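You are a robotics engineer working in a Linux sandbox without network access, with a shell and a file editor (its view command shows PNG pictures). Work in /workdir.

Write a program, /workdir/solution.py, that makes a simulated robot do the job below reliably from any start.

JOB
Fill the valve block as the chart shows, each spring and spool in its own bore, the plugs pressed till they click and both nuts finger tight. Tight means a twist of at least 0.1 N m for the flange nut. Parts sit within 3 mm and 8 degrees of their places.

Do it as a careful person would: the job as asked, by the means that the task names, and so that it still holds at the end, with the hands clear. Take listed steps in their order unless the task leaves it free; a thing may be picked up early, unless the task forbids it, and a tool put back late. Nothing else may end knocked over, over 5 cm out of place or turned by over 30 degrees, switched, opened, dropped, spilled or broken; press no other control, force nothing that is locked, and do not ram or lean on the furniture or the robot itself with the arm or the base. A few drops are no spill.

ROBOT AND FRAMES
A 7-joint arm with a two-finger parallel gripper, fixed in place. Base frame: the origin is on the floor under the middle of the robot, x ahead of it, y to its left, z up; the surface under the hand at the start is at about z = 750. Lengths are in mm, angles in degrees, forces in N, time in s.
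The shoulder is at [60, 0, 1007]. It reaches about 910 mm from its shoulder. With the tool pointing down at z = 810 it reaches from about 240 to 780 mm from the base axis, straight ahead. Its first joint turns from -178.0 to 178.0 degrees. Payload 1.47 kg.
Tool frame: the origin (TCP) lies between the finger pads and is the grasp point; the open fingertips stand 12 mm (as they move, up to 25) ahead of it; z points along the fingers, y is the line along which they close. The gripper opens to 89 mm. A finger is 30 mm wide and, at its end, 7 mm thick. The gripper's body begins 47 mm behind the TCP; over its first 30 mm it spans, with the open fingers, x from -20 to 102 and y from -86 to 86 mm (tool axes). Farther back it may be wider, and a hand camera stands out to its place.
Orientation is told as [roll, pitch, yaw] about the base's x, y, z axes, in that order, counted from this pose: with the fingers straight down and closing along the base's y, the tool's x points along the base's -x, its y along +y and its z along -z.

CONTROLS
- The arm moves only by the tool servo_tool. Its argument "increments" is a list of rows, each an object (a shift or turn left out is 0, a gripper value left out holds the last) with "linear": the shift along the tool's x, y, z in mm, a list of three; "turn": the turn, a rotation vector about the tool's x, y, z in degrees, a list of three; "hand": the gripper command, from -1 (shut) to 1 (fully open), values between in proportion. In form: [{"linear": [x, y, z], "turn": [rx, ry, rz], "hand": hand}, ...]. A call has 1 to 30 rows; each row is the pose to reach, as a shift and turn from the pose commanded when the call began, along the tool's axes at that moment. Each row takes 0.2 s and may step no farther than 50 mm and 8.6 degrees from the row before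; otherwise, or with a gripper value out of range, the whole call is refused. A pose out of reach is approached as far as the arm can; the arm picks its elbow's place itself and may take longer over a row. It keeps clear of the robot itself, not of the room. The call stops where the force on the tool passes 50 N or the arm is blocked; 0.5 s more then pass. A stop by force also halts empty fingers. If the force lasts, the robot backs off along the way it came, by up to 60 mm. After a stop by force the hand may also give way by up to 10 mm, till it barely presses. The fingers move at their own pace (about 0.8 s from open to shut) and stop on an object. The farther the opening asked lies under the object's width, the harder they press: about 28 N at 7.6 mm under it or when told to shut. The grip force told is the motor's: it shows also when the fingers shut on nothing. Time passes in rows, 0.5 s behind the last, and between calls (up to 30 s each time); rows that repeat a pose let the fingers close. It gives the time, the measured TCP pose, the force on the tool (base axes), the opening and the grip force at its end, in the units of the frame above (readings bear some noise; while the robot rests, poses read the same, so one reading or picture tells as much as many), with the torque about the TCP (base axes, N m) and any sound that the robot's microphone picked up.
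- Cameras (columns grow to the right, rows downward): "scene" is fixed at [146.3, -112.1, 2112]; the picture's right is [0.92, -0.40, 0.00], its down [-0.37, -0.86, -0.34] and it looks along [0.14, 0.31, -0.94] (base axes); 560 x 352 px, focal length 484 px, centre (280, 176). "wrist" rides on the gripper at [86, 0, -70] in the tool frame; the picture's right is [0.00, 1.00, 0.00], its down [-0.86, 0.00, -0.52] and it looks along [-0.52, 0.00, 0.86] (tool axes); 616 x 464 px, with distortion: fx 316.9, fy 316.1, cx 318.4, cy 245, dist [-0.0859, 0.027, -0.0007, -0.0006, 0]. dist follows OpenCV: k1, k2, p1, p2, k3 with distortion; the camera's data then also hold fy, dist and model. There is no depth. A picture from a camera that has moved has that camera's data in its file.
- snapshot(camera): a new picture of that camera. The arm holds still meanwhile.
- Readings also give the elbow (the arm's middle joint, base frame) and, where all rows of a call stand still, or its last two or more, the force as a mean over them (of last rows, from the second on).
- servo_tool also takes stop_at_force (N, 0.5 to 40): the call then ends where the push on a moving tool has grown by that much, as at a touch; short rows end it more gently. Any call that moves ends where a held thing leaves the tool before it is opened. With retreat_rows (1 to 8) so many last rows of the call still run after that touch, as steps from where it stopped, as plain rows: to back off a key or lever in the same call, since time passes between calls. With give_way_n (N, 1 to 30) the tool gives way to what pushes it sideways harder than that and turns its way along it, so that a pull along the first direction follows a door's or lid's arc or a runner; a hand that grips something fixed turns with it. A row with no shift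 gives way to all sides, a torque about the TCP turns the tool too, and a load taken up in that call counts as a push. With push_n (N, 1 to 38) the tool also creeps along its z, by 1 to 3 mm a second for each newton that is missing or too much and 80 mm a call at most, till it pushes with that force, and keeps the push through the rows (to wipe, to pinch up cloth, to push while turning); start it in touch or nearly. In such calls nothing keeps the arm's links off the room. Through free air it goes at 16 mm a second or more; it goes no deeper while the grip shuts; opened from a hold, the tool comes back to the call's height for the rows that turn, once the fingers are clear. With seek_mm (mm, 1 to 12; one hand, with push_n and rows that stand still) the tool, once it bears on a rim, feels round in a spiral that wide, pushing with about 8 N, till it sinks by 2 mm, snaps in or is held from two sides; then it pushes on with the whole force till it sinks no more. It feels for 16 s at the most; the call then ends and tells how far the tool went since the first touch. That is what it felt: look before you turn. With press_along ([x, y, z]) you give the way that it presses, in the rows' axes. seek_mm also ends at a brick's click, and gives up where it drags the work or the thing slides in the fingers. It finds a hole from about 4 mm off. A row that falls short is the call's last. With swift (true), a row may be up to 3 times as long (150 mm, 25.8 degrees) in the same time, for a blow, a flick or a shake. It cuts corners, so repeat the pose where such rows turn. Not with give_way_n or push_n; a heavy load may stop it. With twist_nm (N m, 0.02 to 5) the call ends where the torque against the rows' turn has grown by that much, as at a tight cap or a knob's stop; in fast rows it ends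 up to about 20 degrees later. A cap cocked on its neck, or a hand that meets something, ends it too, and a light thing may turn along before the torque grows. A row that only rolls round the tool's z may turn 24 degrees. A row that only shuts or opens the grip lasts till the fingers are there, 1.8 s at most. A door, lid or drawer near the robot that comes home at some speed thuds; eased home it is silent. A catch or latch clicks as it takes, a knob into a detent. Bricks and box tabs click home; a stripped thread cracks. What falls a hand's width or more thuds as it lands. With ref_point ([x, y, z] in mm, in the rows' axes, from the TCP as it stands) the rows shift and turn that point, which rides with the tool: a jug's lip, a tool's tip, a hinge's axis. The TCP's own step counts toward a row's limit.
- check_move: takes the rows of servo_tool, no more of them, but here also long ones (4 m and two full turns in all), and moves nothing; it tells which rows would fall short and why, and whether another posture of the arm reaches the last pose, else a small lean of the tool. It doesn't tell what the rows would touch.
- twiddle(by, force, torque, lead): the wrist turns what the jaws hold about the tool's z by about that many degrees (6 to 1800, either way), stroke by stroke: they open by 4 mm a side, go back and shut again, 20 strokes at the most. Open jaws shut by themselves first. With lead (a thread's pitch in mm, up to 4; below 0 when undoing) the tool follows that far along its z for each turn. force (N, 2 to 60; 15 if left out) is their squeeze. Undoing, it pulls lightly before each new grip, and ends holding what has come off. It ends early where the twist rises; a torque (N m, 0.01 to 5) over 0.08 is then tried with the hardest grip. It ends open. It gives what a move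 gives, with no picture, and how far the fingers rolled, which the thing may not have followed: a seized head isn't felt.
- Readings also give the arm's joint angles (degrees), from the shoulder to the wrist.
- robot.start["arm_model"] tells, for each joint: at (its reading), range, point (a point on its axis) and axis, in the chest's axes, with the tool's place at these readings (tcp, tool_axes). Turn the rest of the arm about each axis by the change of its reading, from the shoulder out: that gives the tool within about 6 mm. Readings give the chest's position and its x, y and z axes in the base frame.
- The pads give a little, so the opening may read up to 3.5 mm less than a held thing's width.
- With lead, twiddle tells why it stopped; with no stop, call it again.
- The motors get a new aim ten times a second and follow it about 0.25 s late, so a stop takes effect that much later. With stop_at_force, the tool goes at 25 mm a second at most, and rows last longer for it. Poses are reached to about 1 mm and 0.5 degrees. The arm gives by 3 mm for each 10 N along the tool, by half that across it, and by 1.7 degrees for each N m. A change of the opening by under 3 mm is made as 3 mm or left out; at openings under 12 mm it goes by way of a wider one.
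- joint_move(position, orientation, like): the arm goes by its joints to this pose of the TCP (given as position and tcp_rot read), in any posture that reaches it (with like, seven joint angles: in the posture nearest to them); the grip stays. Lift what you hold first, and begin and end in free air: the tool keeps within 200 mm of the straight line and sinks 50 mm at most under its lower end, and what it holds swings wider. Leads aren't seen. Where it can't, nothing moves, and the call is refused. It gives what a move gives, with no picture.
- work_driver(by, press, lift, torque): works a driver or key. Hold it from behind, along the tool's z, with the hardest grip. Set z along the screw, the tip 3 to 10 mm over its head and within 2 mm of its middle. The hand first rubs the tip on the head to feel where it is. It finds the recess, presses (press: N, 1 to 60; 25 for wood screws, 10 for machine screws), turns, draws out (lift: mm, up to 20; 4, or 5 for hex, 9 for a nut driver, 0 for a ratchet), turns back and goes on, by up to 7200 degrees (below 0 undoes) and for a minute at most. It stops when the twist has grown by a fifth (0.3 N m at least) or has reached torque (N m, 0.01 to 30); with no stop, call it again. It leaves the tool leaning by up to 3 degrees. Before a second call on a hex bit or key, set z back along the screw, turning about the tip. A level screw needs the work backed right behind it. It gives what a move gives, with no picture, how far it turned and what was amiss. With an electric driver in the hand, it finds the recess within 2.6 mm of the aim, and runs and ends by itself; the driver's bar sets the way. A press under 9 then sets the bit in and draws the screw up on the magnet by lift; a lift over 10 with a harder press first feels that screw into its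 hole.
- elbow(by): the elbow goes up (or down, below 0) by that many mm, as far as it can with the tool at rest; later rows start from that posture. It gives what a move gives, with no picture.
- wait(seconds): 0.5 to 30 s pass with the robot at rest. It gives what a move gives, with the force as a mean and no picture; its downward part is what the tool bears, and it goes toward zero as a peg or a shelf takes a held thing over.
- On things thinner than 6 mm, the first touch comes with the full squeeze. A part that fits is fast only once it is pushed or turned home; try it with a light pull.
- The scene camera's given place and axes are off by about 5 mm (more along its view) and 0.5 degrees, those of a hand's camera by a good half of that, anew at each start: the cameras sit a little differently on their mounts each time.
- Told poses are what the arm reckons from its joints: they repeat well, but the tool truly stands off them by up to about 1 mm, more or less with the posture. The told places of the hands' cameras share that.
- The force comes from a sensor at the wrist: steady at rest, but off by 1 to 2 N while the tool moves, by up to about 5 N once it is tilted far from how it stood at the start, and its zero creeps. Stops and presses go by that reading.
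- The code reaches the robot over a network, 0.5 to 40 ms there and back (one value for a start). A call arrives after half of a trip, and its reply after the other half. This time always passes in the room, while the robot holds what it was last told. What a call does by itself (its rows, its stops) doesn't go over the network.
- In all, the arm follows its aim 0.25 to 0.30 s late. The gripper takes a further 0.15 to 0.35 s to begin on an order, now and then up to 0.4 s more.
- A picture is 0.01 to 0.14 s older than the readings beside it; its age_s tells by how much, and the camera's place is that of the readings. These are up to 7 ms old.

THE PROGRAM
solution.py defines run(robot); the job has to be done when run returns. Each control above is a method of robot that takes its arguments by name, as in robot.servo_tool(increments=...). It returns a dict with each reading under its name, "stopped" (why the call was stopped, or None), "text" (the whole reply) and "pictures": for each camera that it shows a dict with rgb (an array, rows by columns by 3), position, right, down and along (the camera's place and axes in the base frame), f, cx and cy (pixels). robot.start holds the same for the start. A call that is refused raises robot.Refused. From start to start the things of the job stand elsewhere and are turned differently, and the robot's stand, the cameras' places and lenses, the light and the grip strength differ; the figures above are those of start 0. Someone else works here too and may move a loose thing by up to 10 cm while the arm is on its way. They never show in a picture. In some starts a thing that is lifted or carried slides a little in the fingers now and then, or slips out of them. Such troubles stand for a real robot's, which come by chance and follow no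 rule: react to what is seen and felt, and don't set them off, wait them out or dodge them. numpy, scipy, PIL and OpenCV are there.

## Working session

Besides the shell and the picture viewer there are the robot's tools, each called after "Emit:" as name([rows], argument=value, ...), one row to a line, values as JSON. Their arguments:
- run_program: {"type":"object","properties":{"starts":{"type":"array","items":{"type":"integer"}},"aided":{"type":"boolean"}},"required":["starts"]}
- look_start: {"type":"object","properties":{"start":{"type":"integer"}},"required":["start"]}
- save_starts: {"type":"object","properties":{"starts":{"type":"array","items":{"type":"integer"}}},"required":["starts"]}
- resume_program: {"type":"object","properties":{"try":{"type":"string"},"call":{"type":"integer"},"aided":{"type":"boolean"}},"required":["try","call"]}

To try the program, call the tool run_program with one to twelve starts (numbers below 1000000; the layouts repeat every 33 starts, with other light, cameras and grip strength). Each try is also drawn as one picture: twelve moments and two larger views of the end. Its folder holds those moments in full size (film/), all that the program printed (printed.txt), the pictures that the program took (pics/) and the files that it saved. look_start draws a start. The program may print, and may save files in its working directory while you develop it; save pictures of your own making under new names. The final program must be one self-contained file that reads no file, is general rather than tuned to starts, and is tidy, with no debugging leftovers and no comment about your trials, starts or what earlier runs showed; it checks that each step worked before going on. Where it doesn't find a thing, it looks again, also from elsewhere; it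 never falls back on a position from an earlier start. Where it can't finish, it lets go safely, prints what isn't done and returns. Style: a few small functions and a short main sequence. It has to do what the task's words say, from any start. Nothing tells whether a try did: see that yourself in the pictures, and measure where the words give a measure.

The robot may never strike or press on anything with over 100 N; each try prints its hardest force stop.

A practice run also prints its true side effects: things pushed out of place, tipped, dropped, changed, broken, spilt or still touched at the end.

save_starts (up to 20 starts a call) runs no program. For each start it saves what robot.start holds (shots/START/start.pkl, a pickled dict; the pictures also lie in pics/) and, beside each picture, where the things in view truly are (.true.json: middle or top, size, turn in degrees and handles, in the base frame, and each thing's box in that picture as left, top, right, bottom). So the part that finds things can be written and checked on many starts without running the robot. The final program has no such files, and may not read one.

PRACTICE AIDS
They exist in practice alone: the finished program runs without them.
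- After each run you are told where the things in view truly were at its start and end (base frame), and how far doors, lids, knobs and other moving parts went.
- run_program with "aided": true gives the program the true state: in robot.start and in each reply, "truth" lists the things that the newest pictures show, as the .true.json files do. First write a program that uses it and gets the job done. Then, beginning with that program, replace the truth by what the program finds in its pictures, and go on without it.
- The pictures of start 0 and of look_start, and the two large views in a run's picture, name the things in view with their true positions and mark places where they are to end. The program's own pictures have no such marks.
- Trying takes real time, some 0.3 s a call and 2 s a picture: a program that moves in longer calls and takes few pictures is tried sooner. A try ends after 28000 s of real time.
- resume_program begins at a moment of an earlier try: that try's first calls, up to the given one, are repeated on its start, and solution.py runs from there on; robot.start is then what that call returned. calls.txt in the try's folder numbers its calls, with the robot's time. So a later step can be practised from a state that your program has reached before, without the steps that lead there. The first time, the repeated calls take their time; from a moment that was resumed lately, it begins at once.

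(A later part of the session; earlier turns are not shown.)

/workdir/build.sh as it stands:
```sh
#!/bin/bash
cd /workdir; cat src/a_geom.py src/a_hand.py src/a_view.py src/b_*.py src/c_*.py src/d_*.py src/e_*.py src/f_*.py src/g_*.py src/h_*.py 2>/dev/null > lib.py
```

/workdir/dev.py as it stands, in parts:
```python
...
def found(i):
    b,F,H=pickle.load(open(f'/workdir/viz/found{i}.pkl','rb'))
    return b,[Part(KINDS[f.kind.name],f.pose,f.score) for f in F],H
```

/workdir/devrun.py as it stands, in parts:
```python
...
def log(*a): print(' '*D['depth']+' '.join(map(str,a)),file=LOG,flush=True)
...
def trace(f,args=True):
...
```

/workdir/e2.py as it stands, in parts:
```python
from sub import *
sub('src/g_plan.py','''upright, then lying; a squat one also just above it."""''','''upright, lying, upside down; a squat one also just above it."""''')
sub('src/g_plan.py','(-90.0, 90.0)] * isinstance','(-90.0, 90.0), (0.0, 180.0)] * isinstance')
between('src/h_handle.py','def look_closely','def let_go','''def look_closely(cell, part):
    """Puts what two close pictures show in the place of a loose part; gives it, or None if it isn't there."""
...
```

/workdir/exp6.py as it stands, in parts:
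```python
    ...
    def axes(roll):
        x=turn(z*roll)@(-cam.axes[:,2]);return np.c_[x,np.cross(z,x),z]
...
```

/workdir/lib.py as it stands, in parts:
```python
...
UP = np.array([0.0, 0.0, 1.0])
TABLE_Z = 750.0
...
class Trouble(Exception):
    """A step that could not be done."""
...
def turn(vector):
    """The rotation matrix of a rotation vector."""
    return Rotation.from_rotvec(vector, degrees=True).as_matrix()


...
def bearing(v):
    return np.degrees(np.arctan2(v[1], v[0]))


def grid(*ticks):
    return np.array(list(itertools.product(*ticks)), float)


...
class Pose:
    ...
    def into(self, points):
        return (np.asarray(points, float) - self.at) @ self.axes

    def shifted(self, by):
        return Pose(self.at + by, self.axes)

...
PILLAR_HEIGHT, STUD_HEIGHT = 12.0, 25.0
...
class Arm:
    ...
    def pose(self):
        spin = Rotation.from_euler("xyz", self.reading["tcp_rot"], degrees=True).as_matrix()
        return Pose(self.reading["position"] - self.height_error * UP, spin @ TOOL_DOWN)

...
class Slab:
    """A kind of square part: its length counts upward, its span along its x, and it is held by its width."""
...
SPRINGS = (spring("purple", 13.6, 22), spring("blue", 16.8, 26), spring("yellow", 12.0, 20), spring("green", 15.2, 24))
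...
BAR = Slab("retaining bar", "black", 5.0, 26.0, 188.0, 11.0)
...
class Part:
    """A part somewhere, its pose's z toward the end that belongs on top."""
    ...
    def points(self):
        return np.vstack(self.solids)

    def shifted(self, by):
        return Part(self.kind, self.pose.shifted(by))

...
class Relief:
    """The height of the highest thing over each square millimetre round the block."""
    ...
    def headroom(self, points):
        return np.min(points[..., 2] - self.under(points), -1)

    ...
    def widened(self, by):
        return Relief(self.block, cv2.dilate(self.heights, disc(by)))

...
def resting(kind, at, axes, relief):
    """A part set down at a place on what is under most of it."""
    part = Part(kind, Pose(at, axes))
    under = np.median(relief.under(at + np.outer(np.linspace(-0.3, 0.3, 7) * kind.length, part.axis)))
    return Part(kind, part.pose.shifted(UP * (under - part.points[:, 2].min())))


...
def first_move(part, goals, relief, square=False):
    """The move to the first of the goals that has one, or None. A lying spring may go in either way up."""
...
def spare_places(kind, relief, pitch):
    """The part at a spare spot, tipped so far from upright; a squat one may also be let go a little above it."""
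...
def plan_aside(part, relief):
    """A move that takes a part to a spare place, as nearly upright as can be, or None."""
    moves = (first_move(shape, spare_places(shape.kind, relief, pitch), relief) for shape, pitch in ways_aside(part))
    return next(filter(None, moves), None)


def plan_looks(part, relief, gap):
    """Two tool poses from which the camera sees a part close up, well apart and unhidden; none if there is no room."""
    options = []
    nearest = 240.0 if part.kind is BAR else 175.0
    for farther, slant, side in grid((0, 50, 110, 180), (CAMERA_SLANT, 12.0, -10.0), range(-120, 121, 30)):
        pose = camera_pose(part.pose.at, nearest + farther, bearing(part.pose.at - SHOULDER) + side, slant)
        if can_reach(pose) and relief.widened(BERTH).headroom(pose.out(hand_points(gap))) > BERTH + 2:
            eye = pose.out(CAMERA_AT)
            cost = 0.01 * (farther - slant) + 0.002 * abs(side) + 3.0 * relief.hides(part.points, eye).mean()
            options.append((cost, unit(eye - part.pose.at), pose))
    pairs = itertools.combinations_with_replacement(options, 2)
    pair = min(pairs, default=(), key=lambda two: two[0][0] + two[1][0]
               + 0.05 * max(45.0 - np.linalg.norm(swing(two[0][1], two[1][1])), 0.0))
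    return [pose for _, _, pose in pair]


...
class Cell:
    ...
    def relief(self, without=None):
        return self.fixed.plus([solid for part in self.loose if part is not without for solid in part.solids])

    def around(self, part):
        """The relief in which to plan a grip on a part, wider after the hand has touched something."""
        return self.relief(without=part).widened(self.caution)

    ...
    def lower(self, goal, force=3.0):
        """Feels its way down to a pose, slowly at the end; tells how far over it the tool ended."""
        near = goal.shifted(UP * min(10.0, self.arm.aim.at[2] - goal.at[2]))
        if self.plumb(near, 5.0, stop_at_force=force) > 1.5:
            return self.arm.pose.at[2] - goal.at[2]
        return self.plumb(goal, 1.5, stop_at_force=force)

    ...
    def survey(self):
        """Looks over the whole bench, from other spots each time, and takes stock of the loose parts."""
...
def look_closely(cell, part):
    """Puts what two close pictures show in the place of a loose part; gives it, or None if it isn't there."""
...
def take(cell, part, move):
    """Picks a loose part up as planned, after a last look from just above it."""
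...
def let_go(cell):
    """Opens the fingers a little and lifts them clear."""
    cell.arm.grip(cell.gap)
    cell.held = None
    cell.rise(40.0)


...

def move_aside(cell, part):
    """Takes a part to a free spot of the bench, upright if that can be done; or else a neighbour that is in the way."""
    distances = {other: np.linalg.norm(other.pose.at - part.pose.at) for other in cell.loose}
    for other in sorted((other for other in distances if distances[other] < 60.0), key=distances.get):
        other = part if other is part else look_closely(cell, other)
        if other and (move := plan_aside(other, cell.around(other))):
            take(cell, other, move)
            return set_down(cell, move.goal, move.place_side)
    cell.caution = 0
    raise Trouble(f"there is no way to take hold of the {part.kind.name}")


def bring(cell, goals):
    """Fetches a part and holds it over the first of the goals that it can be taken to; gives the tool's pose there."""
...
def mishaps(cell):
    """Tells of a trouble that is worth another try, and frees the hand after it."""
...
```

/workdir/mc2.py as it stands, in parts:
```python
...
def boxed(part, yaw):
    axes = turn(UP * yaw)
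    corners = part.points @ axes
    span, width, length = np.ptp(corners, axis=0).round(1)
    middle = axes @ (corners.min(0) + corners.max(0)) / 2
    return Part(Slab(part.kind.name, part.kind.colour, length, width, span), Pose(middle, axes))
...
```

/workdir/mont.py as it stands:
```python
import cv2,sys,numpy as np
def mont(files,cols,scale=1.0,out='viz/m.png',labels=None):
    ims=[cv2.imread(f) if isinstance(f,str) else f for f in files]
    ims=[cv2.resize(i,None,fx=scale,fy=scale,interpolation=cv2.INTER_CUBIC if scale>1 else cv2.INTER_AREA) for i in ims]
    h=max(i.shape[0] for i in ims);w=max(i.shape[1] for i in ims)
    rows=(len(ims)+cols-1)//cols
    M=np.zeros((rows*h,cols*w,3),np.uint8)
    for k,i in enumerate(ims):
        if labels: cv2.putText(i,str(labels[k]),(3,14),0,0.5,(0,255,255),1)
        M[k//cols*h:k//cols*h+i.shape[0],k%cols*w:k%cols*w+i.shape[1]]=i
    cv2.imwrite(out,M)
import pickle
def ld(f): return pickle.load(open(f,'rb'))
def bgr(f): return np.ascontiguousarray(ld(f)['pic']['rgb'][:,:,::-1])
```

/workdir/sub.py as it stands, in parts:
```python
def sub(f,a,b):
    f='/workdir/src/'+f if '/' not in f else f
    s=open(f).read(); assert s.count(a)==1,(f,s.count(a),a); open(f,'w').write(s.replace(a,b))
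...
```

```bash
cd /workdir && for d in runs/021_start20 runs/020_start19 runs/019_start10; do echo "== $d"; grep -n -A22 "CHAOS retaining" $d/log.txt | cut -c1-170 | grep -v " look [0-9]" | head -16; tail -4 $d/printed.txt | cut -c1-120; done; python - <<'EOF'
import pickle,glob
from dev import *
for d in ('021_start20','020_start19','019_start10'):
    fs=sorted(glob.glob(f'runs/{d}/v*.pkl'))
    print(d,len(fs))
    if not fs: continue
    for f in fs[::-1]:
        x=pickle.load(open(f,'rb'))
        t=[t for t in x['truth'] if t['name']=='retaining bar']
        if t: 
            b=Pose(**x['block']);print(f,b.into(t[0]['centre']),t[0]);break
EOF
```

```text
== runs/021_start20
366: CHAOS retaining bar 3 10 [ 217.8 -126.4   94.4]
367- TROUBLE the retaining bar slipped out of the fingers
368-free_hand() call 696 t1136
371-  in block: []
372- seen_height -> inf
373-check_bar -> False
374-lay_bar( retaining bar 0.00) call 706 t1149
375- survey [-1.4   2.    2.29 -0.13 -0.13 -0.12  2.75] [609.4  160.12 834.  ]
378-  . elbow {'by': 300} [ 289.3 -177.3  141.7] [0.2, -1.2, 0.7] [0.19, 0.1, 0.09] gap 88.9  {'out of reach, approached as far as the arm can': 'row 1'} [-2.2, -36.1, -2
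385-    <retaining bar [ 220.6 -110.   -79.1] ax1.00 s1.09 err[-0.  -0.3  0.4]t9>
386-    <flange nut [201.5  -2.1 -79.1] ax1.00 s0.89 err[-0.1 -0.4 -0.6]t0>
387-    <flange nut [-35.9 -50.6 -78.5] ax1.00 s0.66 err[-0.1  0.1  0. ]t0>
Mishap: there is no way to take hold of the retaining bar.
Mishap: there is no way to take hold of the retaining bar.
Mishap: the retaining bar slipped out of the fingers.
Stopped: the retaining bar could not be fitted. Not done: bar on the studs, nut 1, nut 2.
== runs/020_start19
685: CHAOS retaining bar 0 13 [214.1 -96.6 -42.7]
686- TROUBLE the retaining bar slipped out of the fingers
687-free_hand() call 1229 t1862
690-  in block: []
691- seen_height -> inf
692-check_bar -> False
693-lay_bar( retaining bar 0.00) call 1239 t1874
694- survey [-2.87 -2.85  1.51 -0.02  0.25  0.06  1.32] [531.19 402.19 834.  ]
703-    <retaining bar [219.3 -87.1 -68.9] ax1.00 s1.01 err[ 0.8 -1.4  0.6]t0>
704-    <flange nut [-74.4 -80.1 -78.5] ax1.00 s0.76 err[ 0.9 -0.9  0. ]t0>
705-    <flange nut [ 75.9  91.4 -79.1] ax1.00 s0.84 err[ 1.4 -0.8 -0.6]t0>
706-  . elbow {'by': 300} [-110.6 -217.8  141.8] [-0.1, -0.1, 0.2] [0.01, 0.02, -0.02] gap 34.6  {'out of reach, approached as far as the arm can': 'row 1'} [81.3, -35.1,
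Mishap: there is no way to take hold of the retaining bar.
Mishap: there is no way to take hold of the retaining bar.
Mishap: there is no way to take hold of the retaining bar.
Stopped: the retaining bar could not be fitted. Not done: bar on the studs, nut 1, nut 2.
== runs/019_start10
660: CHAOS retaining bar 11 14 [-0.5  0.  66. ]
661- TROUBLE the retaining bar slipped out of the fingers
662-free_hand() call 1194 t1903
665-  in block: []
666- seen_height -> inf
667-check_bar -> False
668-lay_bar( retaining bar 0.00) call 1204 t1915
669- survey [-1.08  3.56  0.84  0.25 -0.07  0.11  2.9 ] [601.46 330.85 834.  ]
678-    <retaining bar [ 25.1 -81.2 -80.9] ax1.00 s1.10 err[ 0.7 -1.2  0.6]t0>
679-    <flange nut [ 101.  -185.9  -78.5] ax1.00 s0.76 err[ 1.  -1.8  0. ]t0>
680-    <flange nut [ 208.4 -172.4  -78.5] ax-1.00 s0.57 err[ 0.3 -1.4 -2. ]t103>
681-  . elbow {'by': 300} [-109.4 -217.3  140.8] [0.2, 0.7, 0.4] [-0.13, 0.07, -0.03] gap 34.4  {'out of reach, approached as far as the arm can': 'row 1'} [59.7, -35.2, 
Mishap: there is no way to bring the retaining bar to its place.
Mishap: there is no way to bring the retaining bar to its place.
Mishap: there is no way to bring the retaining bar to its place.
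Stopped: the retaining bar could not be fitted. Not done: bar on the studs, nut 1, nut 2.
021_start20 125
runs/021_start20/v125.pkl [ 220.336 -116.002  -82.   ] {'name': 'retaining bar', 'centre': [493.0, -60.0, 752.0], 'size': [188.0, 26.0, 5.0], 'yaw': -91.0, 'tilt': 0, 'foot_top_z': [750.0, 755.0]}
020_start19 226
runs/020_start19/v226.pkl [ 42.4  -80.89 -82.  ] {'name': 'retaining bar', 'centre': [504.0, 315.0, 752.0], 'size': [188.0, 26.0, 5.0], 'yaw': -46.0, 'tilt': 180, 'foot_top_z': [750.0, 755.0]}
019_start10 280
runs/019_start10/v280.pkl [ 23.782 -80.779 -82.   ] {'name': 'retaining bar', 'centre': [561.0, 257.0, 752.0], 'size': [188.0, 26.0, 5.0], 'yaw': -47.0, 'tilt': 0, 'foot_top_z': [750.0, 755.0]}
```

```bash
cd /workdir && for d in runs/022_* runs/024_* runs/026_* runs/037_* runs/038_* runs/039_*; do s=$(grep Mishap $d/printed.txt | sed 's/Mishap: //; s/ out of the fingers//; s/the //g' | uniq -c | sed 's/^ *//' | tr '\n' ' '); [ -n "$s" ] && echo "${d#runs/}: $s" | cut -c1-220; done; ls -d runs/022_* runs/024_* runs/026_* runs/037_* runs/038_* runs/039_* | wc -l
```

```text
022_start43: 1 bore plug slipped. 
022_start44: 1 bore plug is no longer where it was. 
022_start46: 1 bore plug is no longer where it was. 
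022_start48: 1 purple spring slipped. 
022_start51: 1 blue spring slipped. 
022_start53: 1 fingers met something on their way to flange nut. 
022_start62: 1 blue spring is no longer where it was. 
022_start63: 1 retaining bar slipped. 
024_start68: 5 yellow spring was not found. 
024_start78: 1 retaining bar slipped. 
024_start89: 1 fingers missed bore plug. 
024_start92: 1 green spring slipped. 
024_start93: 1 blue spring is no longer where it was. 
024_start94: 1 flange nut is no longer where it was. 
026_start101: 1 there is no way to take hold of yellow spring. 
026_start104: 1 flange nut slipped. 
026_start119: 1 gold spool slipped. 2 hand did not get where it was going. 
026_start122: 1 gold spool slipped. 1 hand met something on its way down to black spool. 1 flange nut slipped. 
026_start128: 1 gold spool slipped. 1 silver spool slipped. 1 bore plug slipped. 
026_start133: 1 fingers missed bore plug. 
037_start101: 1 blue spring slipped. 1 there is no way to take hold of yellow spring. 1 black spool slipped. 
037_start131: 1 fingers missed blue spring. 
038_start135: 3 gold spool slipped. 1 silver spool slipped. 
038_start141: 1 fingers missed green spring. 
038_start147: 1 fingers missed green spring. 
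038_start159: 1 fingers missed yellow spring. 
038_start162: 1 fingers missed purple spring. 
039_start169: 1 fingers missed bore plug. 
039_start184: 1 fingers missed purple spring. 
039_start190: 1 green spring slipped. 8 there is no way to take hold of green spring. 
039_start193: 1 bore plug is no longer where it was. 
039_start196: 1 purple spring is no longer where it was. 2 black spool slipped. 
64
```

```bash
cd /workdir && cat > mc3.py <<'EOF'
import sys,time,pickle
from dev import *
rng=np.random.default_rng(int(sys.argv[1]))
out=[];t0=time.time()
def rest(at,yaw,R):
    best=None
    for pitch in np.arange(-10,10.1,1):
        p=Part(BAR,Pose(at,turn(UP*yaw)@turn([0,pitch,0])))
        pts=p.pose.out(grid(np.arange(-94,95,2.),(-13,-6,0,6,13),[-2.5]))
        p=p.shifted(-UP*R.headroom(pts))
        if best is None or p.pose.at[2]<best[0].pose.at[2]-1e-6: best=(p,pitch)
    return best
while time.time()-t0<420:
    L=int(rng.integers(33));b,F,H=found(L);R=Relief(b,H.astype(np.float32))
    while True:
        xy=np.array([rng.uniform(0,260),rng.uniform(-125,60),-84]);at=b.out(xy);yaw=rng.normal(0,15)
        p,pitch=rest(at,bearing(b.axes[:,0])+yaw,R)
        if p.pose.at[2]<TABLE_Z+15.1: break
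    lev=Part(BAR,Pose(p.pose.at,turn(UP*(bearing(b.axes[:,0])+yaw))))
    lev=lev.shifted(-UP*np.clip(R.headroom(lev.points),-1,1))
    goal=[Part(BAR,Pose(b.out([0,0,STUD_HEIGHT-4+2.5]),b.axes))]
    t=time.time();res=[]
    for q in (lev,p) if pitch else (lev,):
        m=first_move(q,goal,R,square=True)
        res.append('direct' if m else 'aside' if plan_aside(q,R) else 'NONE')
    print(L,xy[:2].round(),round(yaw),pitch,round(p.pose.at[2]-TABLE_Z,1),res,round(time.time()-t),flush=True)
EOF
export OMP_NUM_THREADS=1 OPENBLAS_NUM_THREADS=1; (python mc3.py 1 > mc3_1.txt 2>&1 &) ; python mc3.py 2 > mc3_2.txt 2>&1; sleep 40; cat mc3_1.txt mc3_2.txt | grep -o "\['.*\]" | sort | uniq -c; cat mc3_1.txt mc3_2.txt | grep NONE | head -40
```

```text
     10 ['NONE', 'NONE']
     22 ['NONE']
      1 ['aside', 'NONE']
     66 ['aside', 'aside']
      4 ['aside', 'direct']
     52 ['aside']
     24 ['direct', 'aside']
    112 ['direct', 'direct']
    127 ['direct']
18 [215.  39.] -7 0.0 2.5 ['NONE'] 4
5 [ 46. -52.] -1 0.0 2.5 ['NONE'] 5
31 [210.  21.] -4 2.0 5.8 ['NONE', 'NONE'] 8
14 [ 218. -115.] 2 -1.0 4.1 ['NONE', 'NONE'] 8
18 [104.  50.] -5 0.0 2.5 ['NONE'] 5
19 [36. 57.] -1 0.0 2.5 ['NONE'] 4
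2 [32. 54.] -8 -2.0 6.1 ['NONE', 'NONE'] 8
27 [91. 55.] 8 2.0 5.9 ['NONE', 'NONE'] 8
10 [242.  37.] 2 0.0 2.5 ['NONE'] 5
11 [140.  39.] -20 0.0 2.5 ['NONE'] 5
20 [ 36. -47.] 4 -2.0 7.4 ['NONE', 'NONE'] 10
31 [243. -43.] -22 -5.0 10.8 ['NONE', 'NONE'] 10
4 [  3. -65.] -13 2.0 5.8 ['aside', 'NONE'] 9
31 [246.  -0.] -10 0.0 2.5 ['NONE'] 5
1 [  2. -44.] -2 0.0 8.5 ['NONE'] 5
5 [82. 57.] 5 0.0 2.5 ['NONE'] 4
11 [233.  30.] 1 0.0 2.5 ['NONE'] 5
5 [216.  53.] 2 0.0 2.5 ['NONE'] 4
10 [  6. -65.] -7 0.0 2.5 ['NONE'] 4
26 [ 79. -57.] 17 0.0 2.5 ['NONE'] 4
26 [220. -29.] 0 0.0 2.5 ['NONE'] 5
10 [171.  38.] -12 0.0 2.5 ['NONE'] 4
14 [208.  60.] -6 0.0 2.5 ['NONE'] 5
18 [230. -12.] -10 0.0 2.5 ['NONE'] 4
18 [37. 50.] 2 0.0 2.5 ['NONE'] 4
12 [17. 55.] -10 -3.0 8.8 ['NONE', 'NONE'] 9
28 [50. 58.] -7 0.0 2.5 ['NONE'] 5
5 [ 32. -41.] 2 -2.0 11.4 ['NONE', 'NONE'] 9
14 [58. 51.] 0 0.0 2.5 ['NONE'] 4
32 [158.  54.] 9 2.0 6.5 ['NONE', 'NONE'] 7
32 [53. 57.] 12 2.0 6.3 ['NONE', 'NONE'] 7
13 [ 45. -62.] 13 0.0 2.5 ['NONE'] 4
25 [ 224. -120.] 2 0.0 2.5 ['NONE'] 4
```

```bash
cd /workdir && cp -r src src_v3 && cat sub.py && python - <<'EOF'
from sub import *
sub('src/g_plan.py','''def plan_looks(part, relief, gap):''','''def boxed(part, axes):
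    """The box round a part that has these axes."""
    corners = part.points @ axes
    span, width, length = np.ptp(corners, axis=0)
    middle = axes @ (corners.min(0) + corners.max(0)) / 2
    return Part(Slab(part.kind.name, part.kind.colour, length, width, span), Pose(middle, axes))


def plan_askew(part, relief):
    """A move to a spare place with the jaws at whatever angle to a small part there is room for, or None."""
    boxes = [boxed(part, relief.block.axes @ turn(UP * yaw)) for yaw in range(0, 180, 15) if part.kind is not BAR]
    moves = (first_move(box, spare_places(box.kind, relief, 0), relief) for box in boxes)
    return min(filter(None, moves), key=lambda move: move.cost, default=None)


def plan_looks(part, relief, gap):''')
sub('src/h_handle.py','''def move_aside(cell, part):
    """Takes a part to a free spot of the bench, upright if that can be done; or else a neighbour that is in the way."""
    distances = {other: np.linalg.norm(other.pose.at - part.pose.at) for other in cell.loose}
    for other in sorted((other for other in distances if distances[other] < 60.0), key=distances.get):
        other = part if other is part else look_closely(cell, other)
        if other and (move := plan_aside(other, cell.around(other))):
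            take(cell, other, move)
''','''def moves_aside(cell, part):
    """Things to move, with their plans: a part, then its neighbours, and at last the part gripped askew."""
    distances = {other: np.linalg.norm(other.pose.at - part.pose.at) for other in cell.loose}
    for other in sorted((other for other in distances if distances[other] < 60.0), key=distances.get):
        if seen := (part if other is part else look_closely(cell, other)):
            yield seen, plan_aside(seen, cell.around(seen))
    yield part, plan_askew(part, cell.around(part))


def move_aside(cell, part):
    """Takes a part to a free spot of the bench, upright if that can be done; or else a neighbour that is in the way."""
    for other, move in moves_aside(cell, part):
        if move:
            take(cell, other, move)
''')
EOF
cat > chaos2.py <<'EOF'
# dev only: lay parts askew between the racks or by the block, then go on as usual
plan_askew=trace(plan_askew,False);plan_aside=trace(plan_aside,False)
_install=install
CH={'rng':None,'n':0}
def install(cell,kind,x,*a):
    if CH['rng'] is None: CH['rng']=np.random.default_rng(int(abs(cell.block.at[0])*10))
    rng=CH['rng'];CH['n']+=1
    if CH['n']>8: raise Trouble('end of the trial')
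    if kind in SPRINGS or CH['n'] in (2,6):
        R=cell.relief()
        for _ in range(300):
            if rng.random()<0.7: xy=[rng.uniform(-270,-165),rng.uniform(-116,-109)];yaw=rng.choice([-1,1])*(rng.uniform(35,55) if kind in SPRINGS else rng.uniform(20,30))
            else: xy=[rng.uniform(-60,60),rng.uniform(-54,-46)];yaw=rng.choice([-1,1])*rng.uniform(20,50)
            ps=[resting(kind,cell.block.out([*xy,0]),cell.block.axes@turn(UP*(yaw+f))@turn([0,90,0]),R) for f in (0,180)]
            if R.widened(1).headroom(ps[0].points)>-0.1 and ps[0].points[:,2].min()<TABLE_Z+1: break
        log('CHAOS',kind.name,np.round(xy),round(yaw))
        with mishaps(cell):
            goals=[p.shifted(UP*h) for h in (3,9,15,21,30) for p in ps]
            cell.lower(bring(cell,goals));let_go(cell)
            cell.survey()
    return _install(cell,kind,x,*a)
EOF
./mk.sh chaos2.py; diff lib.py final_v3.py | head -60
```

```text
def sub(f,a,b):
    f='/workdir/src/'+f if '/' not in f else f
    s=open(f).read(); assert s.count(a)==1,(f,s.count(a),a); open(f,'w').write(s.replace(a,b))
def between(f,a,b,new):
    f='/workdir/src/'+f if '/' not in f else f
    s=open(f).read(); i=s.index(a); j=s.index(b,i) if b else len(s); open(f,'w').write(s[:i]+new+s[j:])
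1041,1055d1040
< def boxed(part, axes):
<     """The box round a part that has these axes."""
<     corners = part.points @ axes
<     span, width, length = np.ptp(corners, axis=0)
<     middle = axes @ (corners.min(0) + corners.max(0)) / 2
<     return Part(Slab(part.kind.name, part.kind.colour, length, width, span), Pose(middle, axes))
< 
< 
< def plan_askew(part, relief):
<     """A move to a spare place with the jaws at whatever angle to a small part there is room for, or None."""
<     boxes = [boxed(part, relief.block.axes @ turn(UP * yaw)) for yaw in range(0, 180, 15) if part.kind is not BAR]
<     moves = (first_move(box, spare_places(box.kind, relief, 0), relief) for box in boxes)
<     return min(filter(None, moves), key=lambda move: move.cost, default=None)
< 
< 
1358,1366d1342
< def moves_aside(cell, part):
<     """Things to move, with their plans: a part, then its neighbours, and at last the part gripped askew."""
<     distances = {other: np.linalg.norm(other.pose.at - part.pose.at) for other in cell.loose}
<     for other in sorted((other for other in distances if distances[other] < 60.0), key=distances.get):
<         if seen := (part if other is part else look_closely(cell, other)):
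<             yield seen, plan_aside(seen, cell.around(seen))
<     yield part, plan_askew(part, cell.around(part))
< 
< 
1369,1370c1345,1348
<     for other, move in moves_aside(cell, part):
<         if move:
---
>     distances = {other: np.linalg.norm(other.pose.at - part.pose.at) for other in cell.loose}
>     for other in sorted((other for other in distances if distances[other] < 60.0), key=distances.get):
>         other = part if other is part else look_closely(cell, other)
>         if other and (move := plan_aside(other, cell.around(other))):
```

Emit:
run_program(starts=[190,7,19,32], aided=true)

```text
start 190: the program ran to its end; ended at 1785 s after 1063 calls; force stops 0; side effects: none; picture: runs/040_start190/film.png
truly, at the start (base frame, mm): purple spring middle [250.0, 442.0, 757.0], turned -14.0 degrees; gold spool middle [371.0, 430.0, 771.0], turned -72.0 degrees; blue spring middle [378.0, 232.0, 763.0], turned 96.0 degrees; silver spool middle [380.0, 498.0, 769.0], turned 16.0 degrees; yellow spring middle [470.0, 163.0, 760.0], turned -39.0 degrees; red spool middle [265.0, 290.0, 772.0], turned 64.0 degrees; green spring middle [227.0, 349.0, 762.0], turned -98.0 degrees; black spool middle [305.0, 569.0, 770.0], turned -65.0 degrees; retaining bar middle [672.0, 85.0, 764.0], turned -45.0 degrees; bore plug middle [469.0, 283.0, 760.0], turned -28.0 degrees; bore plug middle [699.0, 188.0, 760.0], turned 32.0 degrees; bore plug middle [661.0, 295.0, 760.0], turned -94.0 degrees; bore plug middle [537.0, 143.0, 760.0], turned 26.0 degrees; flange nut middle [423.0, 156.0, 755.0], turned -70.0 degrees; flange nut middle [561.0, 45.0, 755.0], turned -135.0 degrees
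truly, at the end (base frame, mm): gold spool middle [528.0, 335.0, 802.0], turned 57.0 degrees; silver spool middle [553.0, 309.0, 804.0], turned -14.0 degrees; red spool middle [578.0, 284.0, 801.0], turned -129.0 degrees; black spool middle [604.0, 259.0, 803.0], turned -167.0 degrees; retaining bar middle [672.0, 85.0, 764.0], turned -45.0 degrees; bore plug middle [469.0, 283.0, 760.0], turned -28.0 degrees; bore plug middle [699.0, 188.0, 760.0], turned 32.0 degrees; bore plug middle [661.0, 295.0, 760.0], turned -94.0 degrees; bore plug middle [537.0, 143.0, 760.0], turned 26.0 degrees; flange nut middle [423.0, 156.0, 755.0], turned -70.0 degrees; flange nut middle [561.0, 45.0, 755.0], turned -135.0 degrees; valve chart middle [782.0, 434.0, 908.0], turned -58.0 degrees
truly, parts that move: blue mailer right inner wall turns from 90 (shut) to 0 (open) degrees: 0 at the start, 0 to 0 on the way, 0 at the end; blue mailer right wall top turns from 90 (shut) to 0 (open) degrees: 0 at the start, 0 to 0 on the way, 0 at the end; blue mailer right outer wall turns from 90 (shut) to 0 (open) degrees: -0 at the start, -0 to -0 on the way, -0 at the end; blue mailer right back ear turns from 90 (shut) to 0 (open) degrees: 0 at the start, 0 to 0 on the way, 0 at the end; blue mailer right front ear turns from 90 (shut) to 0 (open) degrees: -0 at the start, -0 to -0 on the way, -0 at the end
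Mishap: the green spring slipped out of the fingers.
Stopped: end of the trial. Not done: plug in bore 1, plug in bore 2, plug in bore 3, plug in bore 4, bar on the studs, nut 1, nut 2.

start 7: the program ran to its end; ended at 1870 s after 1078 calls; force stops 0; side effects: none; picture: runs/040_start7/film.png
truly, at the start (base frame, mm): gold spool middle [365.0, 329.0, 771.0], turned 122.0 degrees; blue spring middle [473.0, 244.0, 763.0], turned 128.0 degrees; silver spool middle [421.0, 141.0, 769.0], turned 41.0 degrees; yellow spring middle [427.0, 269.0, 760.0], turned -109.0 degrees; red spool middle [583.0, 421.0, 772.0], turned -73.0 degrees; green spring middle [351.0, 377.0, 762.0], turned -58.0 degrees; black spool middle [346.0, 498.0, 770.0], turned -161.0 degrees; retaining bar middle [485.0, -15.0, 764.0], turned -90.0 degrees; bore plug middle [629.0, 213.0, 760.0], turned 140.0 degrees; bore plug middle [324.0, 110.0, 760.0], turned -89.0 degrees; bore plug middle [364.0, -173.0, 760.0], turned -148.0 degrees; bore plug middle [568.0, 26.0, 760.0], turned -46.0 degrees; flange nut middle [644.0, 114.0, 755.0], turned -40.0 degrees; flange nut middle [396.0, 43.0, 755.0], turned 16.0 degrees
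truly, at the end (base frame, mm): gold spool middle [560.0, 264.0, 802.0], turned 167.0 degrees; silver spool middle [560.0, 228.0, 804.0], turned 56.0 degrees; red spool middle [560.0, 192.0, 801.0], turned 172.0 degrees; black spool middle [560.0, 156.0, 803.0], turned -124.0 degrees; retaining bar middle [485.0, -15.0, 764.0], turned -90.0 degrees; bore plug middle [629.0, 213.0, 760.0], turned 140.0 degrees; bore plug middle [324.0, 110.0, 760.0], turned -89.0 degrees; bore plug middle [364.0, -173.0, 760.0], turned -148.0 degrees; bore plug middle [568.0, 26.0, 760.0], turned -46.0 degrees; flange nut middle [644.0, 114.0, 755.0], turned -40.0 degrees; valve chart middle [816.0, 223.0, 908.0], turned -98.0 degrees
truly, parts that move: blue mailer right inner wall turns from 90 (shut) to 0 (open) degrees: 0 at the start, 0 to 0 on the way, 0 at the end; blue mailer right wall top turns from 90 (shut) to 0 (open) degrees: 0 at the start, 0 to 0 on the way, 0 at the end; blue mailer right back ear turns from 90 (shut) to 0 (open) degrees: 0 at the start, 0 to 0 on the way, 0 at the end; blue mailer right front ear turns from 90 (shut) to 0 (open) degrees: -0 at the start, -0 to -0 on the way, -0 at the end; blue mailer right outer wall turns from 90 (shut) to 0 (open) degrees: -0 at the start, -0 to -0 on the way, -0 at the end; blue mailer right lid wing turns from 90 (shut) to 0 (open) degrees: 0 at the start, 0 to 0 on the way, 0 at the end
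Mishap: the hand did not get where it was going.
Stopped: end of the trial. Not done: plug in bore 1, plug in bore 2, plug in bore 3, plug in bore 4, bar on the studs, nut 1, nut 2.

start 19: the program ran to its end; ended at 2058 s after 1219 calls; force stops 0; side effects: none; picture: runs/040_start19/film.png
truly, at the start (base frame, mm): purple spring middle [395.0, 308.0, 761.0], turned 131.0 degrees; gold spool middle [172.0, 484.0, 771.0], turned 36.0 degrees; blue spring middle [361.0, 295.0, 763.0], turned 127.0 degrees; silver spool middle [431.0, 607.0, 769.0], turned -170.0 degrees; yellow spring middle [436.0, 318.0, 760.0], turned 71.0 degrees; red spool middle [475.0, 353.0, 772.0], turned 75.0 degrees; green spring middle [269.0, 384.0, 762.0], turned -142.0 degrees; black spool middle [286.0, 481.0, 770.0], turned 40.0 degrees; retaining bar middle [636.0, 191.0, 764.0], turned -45.0 degrees; bore plug middle [523.0, 178.0, 760.0], turned -103.0 degrees; bore plug middle [733.0, 168.0, 760.0], turned 42.0 degrees; bore plug middle [448.0, 251.0, 760.0], turned 139.0 degrees; bore plug middle [502.0, 312.0, 760.0], turned 113.0 degrees; flange nut middle [648.0, 414.0, 755.0], turned -144.0 degrees; flange nut middle [428.0, 405.0, 755.0], turned 148.0 degrees
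truly, at the end (base frame, mm): gold spool middle [492.0, 441.0, 802.0], turned -2.0 degrees; silver spool middle [518.0, 416.0, 804.0], turned 170.0 degrees; red spool middle [543.0, 390.0, 801.0], turned 61.0 degrees; black spool middle [569.0, 365.0, 803.0], turned -51.0 degrees; retaining bar middle [636.0, 191.0, 764.0], turned -45.0 degrees; bore plug middle [523.0, 178.0, 760.0], turned -103.0 degrees; bore plug middle [733.0, 168.0, 760.0], turned 42.0 degrees; bore plug middle [448.0, 251.0, 760.0], turned 139.0 degrees; bore plug middle [559.0, 106.0, 760.0], turned 66.0 degrees; flange nut middle [648.0, 414.0, 755.0], turned -144.0 degrees; flange nut middle [428.0, 405.0, 755.0], turned 148.0 degrees; valve chart middle [669.0, 601.0, 908.0], turned -49.0 degrees
truly, parts that move: blue mailer right inner wall turns from 90 (shut) to 0 (open) degrees: 0 at the start, 0 to 0 on the way, 0 at the end
Mishap: the purple spring is no longer where it was.
Mishap: there is no way to bring the yellow spring to its place.
Mishap: the red spool slipped out of the fingers.
Stopped: end of the trial. Not done: plug in bore 1, plug in bore 2, plug in bore 3, plug in bore 4, bar on the studs, nut 1, nut 2.

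start 32: the program ran to its end; ended at 1895 s after 1080 calls; force stops 0; side effects: none; picture: runs/040_start32/film.png
truly, at the start (base frame, mm): purple spring middle [421.0, 519.0, 761.0], turned -154.0 degrees; gold spool middle [579.0, 269.0, 771.0], turned 96.0 degrees; blue spring middle [507.0, 322.0, 763.0], turned 21.0 degrees; silver spool middle [229.0, 442.0, 769.0], turned 15.0 degrees; yellow spring middle [428.0, 328.0, 760.0], turned 151.0 degrees; red spool middle [277.0, 490.0, 772.0], turned 85.0 degrees; green spring middle [513.0, 275.0, 762.0], turned -62.0 degrees; black spool middle [484.0, 225.0, 770.0], turned 172.0 degrees; retaining bar middle [707.0, 120.0, 764.0], turned -45.0 degrees; bore plug middle [527.0, 113.0, 760.0], turned -159.0 degrees; bore plug middle [519.0, 179.0, 760.0], turned -68.0 degrees; bore plug middle [653.0, -16.0, 760.0], turned -4.0 degrees; bore plug middle [625.0, 240.0, 760.0], turned 106.0 degrees; flange nut middle [460.0, 465.0, 755.0], turned 171.0 degrees; flange nut middle [584.0, 174.0, 755.0], turned 71.0 degrees
truly, at the end (base frame, mm): gold spool middle [563.0, 370.0, 802.0], turned -12.0 degrees; silver spool middle [588.0, 345.0, 804.0], turned -19.0 degrees; red spool middle [614.0, 319.0, 801.0], turned 26.0 degrees; black spool middle [639.0, 294.0, 803.0], turned 104.0 degrees; retaining bar middle [707.0, 120.0, 764.0], turned -45.0 degrees; bore plug middle [527.0, 113.0, 760.0], turned -159.0 degrees; bore plug middle [519.0, 179.0, 760.0], turned -68.0 degrees; bore plug middle [653.0, -16.0, 760.0], turned -4.0 degrees; bore plug middle [625.0, 240.0, 760.0], turned 106.0 degrees; flange nut middle [460.0, 465.0, 755.0], turned 171.0 degrees; flange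 nut middle [584.0, 174.0, 755.0], turned 71.0 degrees; valve chart middle [777.0, 442.0, 908.0], turned -38.0 degrees
truly, parts that move: blue mailer right inner wall turns from 90 (shut) to 0 (open) degrees: 0 at the start, 0 to 0 on the way, 0 at the end
Mishap: there is no way to bring the purple spring to its place.
Stopped: end of the trial. Not done: plug in bore 1, plug in bore 2, plug in bore 3, plug in bore 4, bar on the studs, nut 1, nut 2.
```

```bash
cd /workdir && for d in runs/040_*; do echo "== $d"; grep -c "plan_askew" $d/log.txt; grep -E "CHAOS|plan_askew|TROUBLE" $d/log.txt | cut -c1-130; done; echo; for d in runs/040_*; do grep -A14 "plan_askew" $d/log.txt | grep -v "look [0-9]" | grep -E "take\(|lower|TROUBLE|set_down|servo" | cut -c1-200|head -12; done
```

```text
== runs/040_start19
2
CHAOS purple spring [ 59. -49.] 49
  plan_askew -> <move c1.5 lean 0/0 side 90/140 grip 12,-5 goal [ 310.1 -189.9  -77.2]>
  TROUBLE the purple spring is no longer where it was
 TROUBLE the purple spring is no longer where it was
CHAOS gold spool [-186. -114.] 27
CHAOS blue spring [-227. -112.] 50
  plan_askew -> <move c0.9 lean 0/0 side 90/-178 grip 0,-7 goal [ -59.9 -190.   -75.6]>
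CHAOS yellow spring [  1. -48.] 48
CHAOS red spool [-36. -50.] 28
   TROUBLE the red spool slipped out of the fingers
  TROUBLE the red spool slipped out of the fingers
 TROUBLE the red spool slipped out of the fingers
CHAOS green spring [ 25. -52.] -31
== runs/040_start190
4
CHAOS purple spring [-212. -115.] -53
  plan_askew -> <move c1.0 lean 0/0 side 90/-46 grip -2,-5 goal [ 249.9 -190.1  -77.2]>
CHAOS gold spool [ 46. -49.] -29
CHAOS blue spring [-177. -116.] 47
  plan_askew -> <move c0.9 lean 0/0 side 90/-46 grip 0,-7 goal [ 249.9 -190.1  -75.6]>
CHAOS yellow spring [-212. -110.] 54
  plan_askew -> <move c1.0 lean 0/0 side 90/160 grip 2,-4 goal [  20. -100.  -78.]>
CHAOS red spool [-176. -115.] -21
  plan_askew -> <move c2.4 lean 8/8 side 90/160 grip 2,-5 goal [  20.  -100.   -77.6]>
CHAOS green spring [ 40. -48.] -36
== runs/040_start32
3
CHAOS purple spring [  8. -51.] -36
CHAOS gold spool [-230. -112.] -27
  plan_askew -> <move c0.9 lean 0/0 side 90/143 grip 0,-7 goal [ 179.7 -190.2  -76.8]>
CHAOS blue spring [-201. -112.] -41
  plan_askew -> <move c0.9 lean 0/0 side 90/143 grip 0,-7 goal [ 179.7 -190.2  -75.6]>
CHAOS yellow spring [-220. -115.] -44
  plan_askew -> <move c1.1 lean 0/0 side 90/143 grip -4,-5 goal [ 179.7 -190.2  -77.4]>
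CHAOS red spool [ 17. -53.] -46
CHAOS green spring [-180. -110.] -36
== runs/040_start7
5
CHAOS purple spring [-216. -114.] -43
  plan_askew -> <move c1.3 lean 0/0 side 90/33 grip 6,-5 goal [   0.1 -170.   -77.2]>
CHAOS gold spool [-180. -113.] 25
CHAOS blue spring [-174. -111.] 46
  plan_askew -> <move c0.9 lean 0/0 side 90/28 grip 0,-7 goal [   0.1 -100.   -75.6]>
CHAOS yellow spring [-255. -110.] -52
  plan_askew -> <move c1.2 lean 0/0 side 90/33 grip 4,-4 goal [ -49.9 -100.   -78. ]>
CHAOS red spool [-184. -109.] 23
  plan_askew -> <move c1.0 lean 0/0 side 90/33 grip 2,-8 goal [ -49.9 -100.   -77.6]>
CHAOS green spring [-233. -114.] -48
  plan_askew -> <move c0.9 lean 0/0 side 90/33 grip 0,-6 goal [ -49.9 -100.   -76.4]>

  take( <purple spring [ 62.3 -43.9 -77.2] ax0.00 s0.64 err[ 1.1 -0.9 -0.2]t90> <move c1.5 lean 0/0 side 90/140 grip 12,-5 goal [ 310.1 -189.9  -77.2]>) call 182 t291
   lower -> -0.69
  set_down( <purple spring [ 310.1 -189.9  -77.2] ax1.00 s0.00 err[  73.  -279.4   -0.2]t90> 94.99) call 192 t338
    . servo_tool {'stop_at_force': 3.0} [ 319.4 -197.6  -57.1] [0.3, 0.3, 0.6] [-0.02, 0.01, 0.0] gap 14.0 stopped in row 8: the force on the tool changed by as much as was asked; the commanded pose n
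   lower -> 0.92
  take( <blue spring [-225.  -112.6  -75.6] ax-0.00 s0.60 err[ 0.5 -1.2 -0.1]t90> <move c0.9 lean 0/0 side 90/-178 grip 0,-7 goal [ -59.9 -190.   -75.6]>) call 639 t1061
   lower -> -0.12
  set_down( <blue spring [ -59.9 -190.   -75.6] ax1.00 s0.00 err[  62.5 -172.7   -0.1]t90> 136.50) call 648 t1103
    . servo_tool {'stop_at_force': 3.0} [ -60.3 -189.8  -57.8] [0.0, -0.2, 0.9] [0.04, 0.01, -0.01] gap 16.4 stopped in row 8: the force on the tool changed by as much as was asked; the commanded pose
   lower -> 0.80
  take( <purple spring [-212.7 -115.9  -77.2] ax0.00 s0.71 err[-0.7  0.1  0.3]t90> <move c1.0 lean 0/0 side 90/-46 grip -2,-5 goal [ 249.9 -190.1  -77.2]>) call 143 t197
   lower -> -0.41
  set_down( <purple spring [ 249.9 -190.1  -77.2] ax1.00 s0.00 err[ 273.7 -379.7    0.3]t90> -91.54) call 152 t239
    . servo_tool {'stop_at_force': 3.0} [ 250.8 -191.6  -58.2] [-0.1, -0.2, -0.2] [0.02, -0.04, -0.01] gap 13.5 stopped in row 8: the force on the tool changed by as much as was asked; the commanded p
   lower -> 0.71
  take( <blue spring [-175.5 -114.8  -75.6] ax0.00 s0.70 err[ 0.5 -0.3 -0.1]t90> <move c0.9 lean 0/0 side 90/-46 grip 0,-7 goal [ 249.9 -190.1  -75.6]>) call 430 t696
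   lower -> -0.40
  set_down( <blue spring [ 249.9 -190.1  -75.6] ax1.00 s0.00 err[ 247.7 -354.7   -0.1]t90> -91.54) call 439 t740
    . servo_tool {'stop_at_force': 3.0} [ 249.5 -190.   -58.2] [0.1, -0.6, -0.5] [0.09, 0.02, -0.01] gap 29.7 stopped in row 8: the force on the tool changed by as much as was asked; the commanded pos
   lower -> 1.30
  take( <yellow spring [-200.4 -109.1  -78. ] ax-0.00 s0.73 err[-0.1 -0.8 -0. ]t90> <move c1.0 lean 0/0 side 90/160 grip 2,-4 goal [  20. -100.  -78.]>) call 629 t1040
   lower -> 0.63
  take( <gold spool [-230.7 -109.2  -76.8] ax0.00 s0.74 err[-0.3  1.4 -0.3]t90> <move c0.9 lean 0/0 side 90/143 grip 0,-7 goal [ 179.7 -190.2  -76.8]>) call 276 t469
   lower -> -0.10
  set_down( <gold spool [ 179.7 -190.2  -76.8] ax1.00 s0.00 err[ 233.1 -345.9   -0.3]t90> 97.69) call 285 t513
   lower -> 1.00
  take( <blue spring [-206.  -114.   -75.6] ax0.00 s0.69 err[-0.2  1.5 -0.1]t90> <move c0.9 lean 0/0 side 90/143 grip 0,-7 goal [ 179.7 -190.2  -75.6]>) call 460 t788
   lower -> 0.10
  set_down( <blue spring [ 179.7 -190.2  -75.6] ax1.00 s0.00 err[ 219.1 -324.9   -0.1]t90> 97.69) call 469 t832
    . servo_tool {'stop_at_force': 3.0} [ 179.6 -190.4  -57.7] [0.6, 0.9, 1.6] [-0.15, 0.11, 0.01] gap 30.4 stopped in row 8: the force on the tool changed by as much as was asked; the commanded pose 
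   lower -> 1.20
  take( <yellow spring [-216.5 -117.9  -76.8] ax0.06 s0.78 err[-0.3  1.1  0.7]t90> <move c1.1 lean 0/0 side 90/143 grip -4,-5 goal [ 179.7 -190.2  -77.4]>) call 659 t1139
   lower -> -0.06
  set_down( <yellow spring [ 179.7 -190.2  -77.4] ax1.00 s0.00 err[ 229.1 -329.9    0.1]t90> 97.69) call 668 t1183
  take( <purple spring [-214.6 -104.4  -77.2] ax-0.00 s0.62 err[-0.8  0.  -0.2]t90> <move c1.3 lean 0/0 side 90/33 grip 6,-5 goal [   0.1 -170.   -77.2]>) call 143 t201
   lower -> 0.02
  set_down( <purple spring [   0.1 -170.   -77.2] ax1.00 s0.00 err[ -66.7 -214.6   -0.2]t90> -57.42) call 154 t250
    . servo_tool {'stop_at_force': 3.0} [  -4.5 -172.7  -57.6] [0.4, 0.0, -0.2] [0.0, 0.03, 0.02] gap 24.9 stopped in row 8: the force on the tool changed by as much as was asked; the commanded pose n
   lower -> 0.67
  take( <blue spring [-174.6 -113.6  -75.6] ax0.00 s0.73 err[-1.1 -1.  -0.1]t90> <move c0.9 lean 0/0 side 90/28 grip 0,-7 goal [   0.1 -100.   -75.6]>) call 377 t616
   lower -> -0.50
  set_down( <blue spring [   0.1 -100.   -75.6] ax1.00 s0.00 err[  12.3 -175.6   -0.1]t90> -62.22) call 386 t660
    . servo_tool {'stop_at_force': 3.0} [   0.4 -100.4  -58.3] [-0.3, 0.0, -0.4] [0.04, -0.05, 0.01] gap 30.0 stopped in row 8: the force on the tool changed by as much as was asked; the commanded pos
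   lower -> 1.30
  take( <yellow spring [-256.4 -107.1  -78. ] ax0.00 s0.70 err[-0.5 -0.1 -0.5]t90> <move c1.2 lean 0/0 side 90/33 grip 4,-4 goal [ -49.9 -100.   -78. ]>) call 575 t958
   lower -> -0.09
```

```bash
cd /workdir && grep -n -B14 -A6 -m1 "did not get" runs/040_start7/log.txt | cut -c1-230; grep -n -c "check_move" runs/040_*/log.txt; grep -n "check_move" runs/040_start7/log.txt | cut -c1-250 | head; grep -A40 "CHAOS purple" runs/040_start32/log.txt | grep -v "look [0-9]" | grep -E "first_move|move_aside|drop_in|free_hand" | cut -c1-140 | head
```

```text
runs/040_start19/log.txt:0
runs/040_start190/log.txt:0
runs/040_start32/log.txt:0
runs/040_start7/log.txt:3
161:check_move would fall short: row 4, 5, 6, 7, 8, 9, 10, 11, 12, 13, 14, 15, 16, 17, 18, 19, 20, 21, 22, 23 (row 4: joint 6, 7 at its end (1 is at the shoulder); short by 7.0 mm and 1.0 degrees; another posture of
163:check_move would fall short: row 5, 6, 7, 8, 9, 10, 11, 12, 13, 14, 15, 16, 17, 18, 19, 20, 21, 22, 23 (row 5: joint 6, 7 at its end (1 is at the shoulder); short by 16.0 mm and 2.0 degrees; another posture of t
170:  check_move would fall short: row 17, 18, 19, 20, 21, 22, 23, 24, 25 (row 17: joint 7 at its end (1 is at the shoulder); short by 2.0 mm and 8.0 degrees; another posture of the arm reaches the last pose)
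first_move -> None
move_aside( <purple spring [-259.7    4.8  -73. ] ax1.00 s0.88 err[-0.3  1.5  0. ]t0>) call 82 t102
  first_move -> <move c0.3 lean 0/0 side 105/53 grip 0,-9 goal [ 179.7 -190.2  -73. ]>
first_move -> None
move_aside( <purple spring [ 180.  -189.5  -73. ] ax1.00 s0.88 err[0.8 1.4 0. ]t0>) call 107 t158
  first_move -> <move c0.3 lean 0/0 side 60/53 grip 0,-9 goal [ 179.7 -190.2  -73. ]>
first_move -> None
move_aside( <purple spring [ 179.8 -189.5  -73. ] ax1.00 s0.86 err[0.7 1.6 0. ]t0>) call 129 t205
  first_move -> <move c0.3 lean 0/0 side 60/53 grip 0,-9 goal [ 179.7 -190.2  -73. ]>
```

```bash
cd /workdir && sed -n 145,185p runs/040_start7/log.txt | cut -c1-260; grep -l "did not get" runs/0[23]*/printed.txt; grep -c "check_move" runs/02[24]_*/log.txt runs/037_*/log.txt | grep -v ":0"
```

```text
  lower -> 4.00
 feel_bore -> 0.00
 look 42  j [24 -5 51 36]
 in block: [('purple sp', [-53.7, 0.6], 764.0, 0)]
 colour [271.293, 0.661, 0.041]
check_bore -> True
CHAOS gold spool [-180. -113.] 25
 look 43  j [31 -5 44 34]
 look 44  j [ 40  -7  44 -84]
look_closely -> <gold spool [-118.6 -195.   -62.5] ax1.00 s0.82 err[-0.5  0.2  0. ]t0>
first_move -> <move c6.2 lean 52/-37 side 150/-155 grip -4,9 goal [-179.7 -112.6  -67.8]>
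take( <gold spool [-118.6 -195.   -62.5] ax1.00 s0.82 err[-0.5  0.2  0. ]t0> <move c6.2 lean 52/-37 side 150/-155 grip -4,9 goal [-179.7 -112.6  -67.8]>) call 242 t390
 look 45  j [  31  147   26 -157]
 lower -> 0.47
. servo_tool {} [-169.  -149.7  -22.2] [0.1, -0.1, -0.7] [0.0, 0.0, 0.0] gap 14.4  {'out of reach, approached as far as the arm can': 'row 2 (row 2: joint 6, 7 at its end (1 is at the shoulder); short by 5.0 mm and 3.0 degrees)'} [19.3, 77.4, 79.3, 85.3, 87.3,
. servo_tool {} [-118.3 -198.4  107.8] [0.2, -0.1, -0.8] [0.01, 0.01, 0.0] gap 14.4  {'out of reach, approached as far as the arm can': 'row 6 (row 6: joint 6, 7 at its end (1 is at the shoulder); short by 36.0 mm and 3.0 degrees)'} [5.2, 61.3, 91.8, 97.9, 109
check_move would fall short: row 4, 5, 6, 7, 8, 9, 10, 11, 12, 13, 14, 15, 16, 17, 18, 19, 20, 21, 22, 23 (row 4: joint 6, 7 at its end (1 is at the shoulder); short by 7.0 mm and 1.0 degrees; another posture of
. servo_tool {} [-109.1 -207.3  127.7] [0.2, -0.4, -0.9] [0.04, 0.02, 0.02] gap 14.4  {'out of reach, approached as far as the arm can': 'row 2 (row 2: joint 6, 7 at its end (1 is at the shoulder); short by 13.0 mm and 1.0 degrees)'} [2.6, 58.3, 93.8, 99.0, 11
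check_move would fall short: row 5, 6, 7, 8, 9, 10, 11, 12, 13, 14, 15, 16, 17, 18, 19, 20, 21, 22, 23 (row 5: joint 6, 7 at its end (1 is at the shoulder); short by 16.0 mm and 2.0 degrees; another posture of t
. servo_tool {} [-101.4 -215.4  143.9] [0.1, -0.4, -0.7] [0.05, 0.01, 0.01] gap 14.4  {'out of reach, approached as far as the arm can': 'row 2 (row 2: joint 6, 7 at its end (1 is at the shoulder); short by 20.0 mm and 2.0 degrees)'} [0.4, 56.9, 96.5, 100.3, 1
free_hand() call 260 t425
 set_down( <gold spool [-118.6 -195.   -62.5] ax1.00 s0.82 err[-0.5  0.2  0. ]t0> 60.00) call 260 t425
   . servo_tool {'stop_at_force': 3.0} [ -97.7 -207.2  -38.4] [0.4, -0.2, -0.1] [0.07, 0.02, 0.02] gap 14.4 stopped in row 8: the force on the tool changed by as much as was asked; the commanded pose now lies on the ro  
  lower -> 0.84
drop_in( gold spool -54.00) call 270 t447
  check_move would fall short: row 17, 18, 19, 20, 21, 22, 23, 24, 25 (row 17: joint 7 at its end (1 is at the shoulder); short by 2.0 mm and 8.0 degrees; another posture of the arm reaches the last pose)
  . joint_move {} [ -50.4 -251.4  265.9] [0.3, 0.0, -0.7] [0.02, 0.04, 0.01] gap 23.2   [43.7, -22.6, 2.3, 117.3, 0.6, 85.2, 118.6]
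  look 46  j [  5   0  44 120]
  look 47  j [13 -2 44  2]
 look_closely -> <gold spool [-118.6 -194.7  -62.5] ax1.00 s0.83 err[-0.2  0.2  0. ]t0>
 first_move -> <move c1.8 lean 0/0 side 135/-180 grip 8,12 goal [-54.    0.   -9.5]>
 take( <gold spool [-118.6 -194.7  -62.5] ax1.00 s0.83 err[-0.2  0.2  0. ]t0> <move c1.8 lean 0/0 side 135/-180 grip 8,12 goal [-54.    0.   -9.5]>) call 281 t464
  look 48  j [13 -1 43  3]
  lower -> 0.02
  . servo_tool {'stop_at_force': 3.0} [-46.2   0.2  43.2] [0.4, -0.7, -1.0] [0.01, 0.05, 0.02] gap 14.4 stopped in row 11: the force on the tool changed by as much as was asked; the commanded pose now lies on the r  
 lower -> 16.96
 . servo_tool {'push_n': 5, 'seek_mm': 2.5} [-45.5  -0.6  25.4] [1.0, 0.0, 0.3] [0.01, 0.04, 0.0] gap 14.4 stopped in row 15: it sank and bears again, or is held from two sides; the commanded pose is now the measured  {'the tool went since the first touch': [-
   . servo_tool {'stop_at_force': 3.0} [-54.2  -0.3  24.2] [-0.1, -0.3, -0.1] [0.03, 0.02, 0.01] gap 0.0 stopped in row 8: the force on the tool changed by as much as was asked; the commanded pose now lies on the ro  
  lower -> 3.80
 feel_bore -> -0.20
 look 49  j [ 0  0 50 32]
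runs/026_start119/printed.txt
```

```bash
cd /workdir && ./build.sh && cp lib.py solution.py && cp lib.py final_v4.py && python -m pyflakes solution.py; python -c "import solution" && md5sum solution.py && grep -n -i -E "open\(|pickle|truth|debug|start [0-9]" solution.py; awk 'length>135' solution.py | wc -l
```

```text
872295421e4e716360c4e8aac91d2772  solution.py
0
python3.13: No module named pyflakes
```

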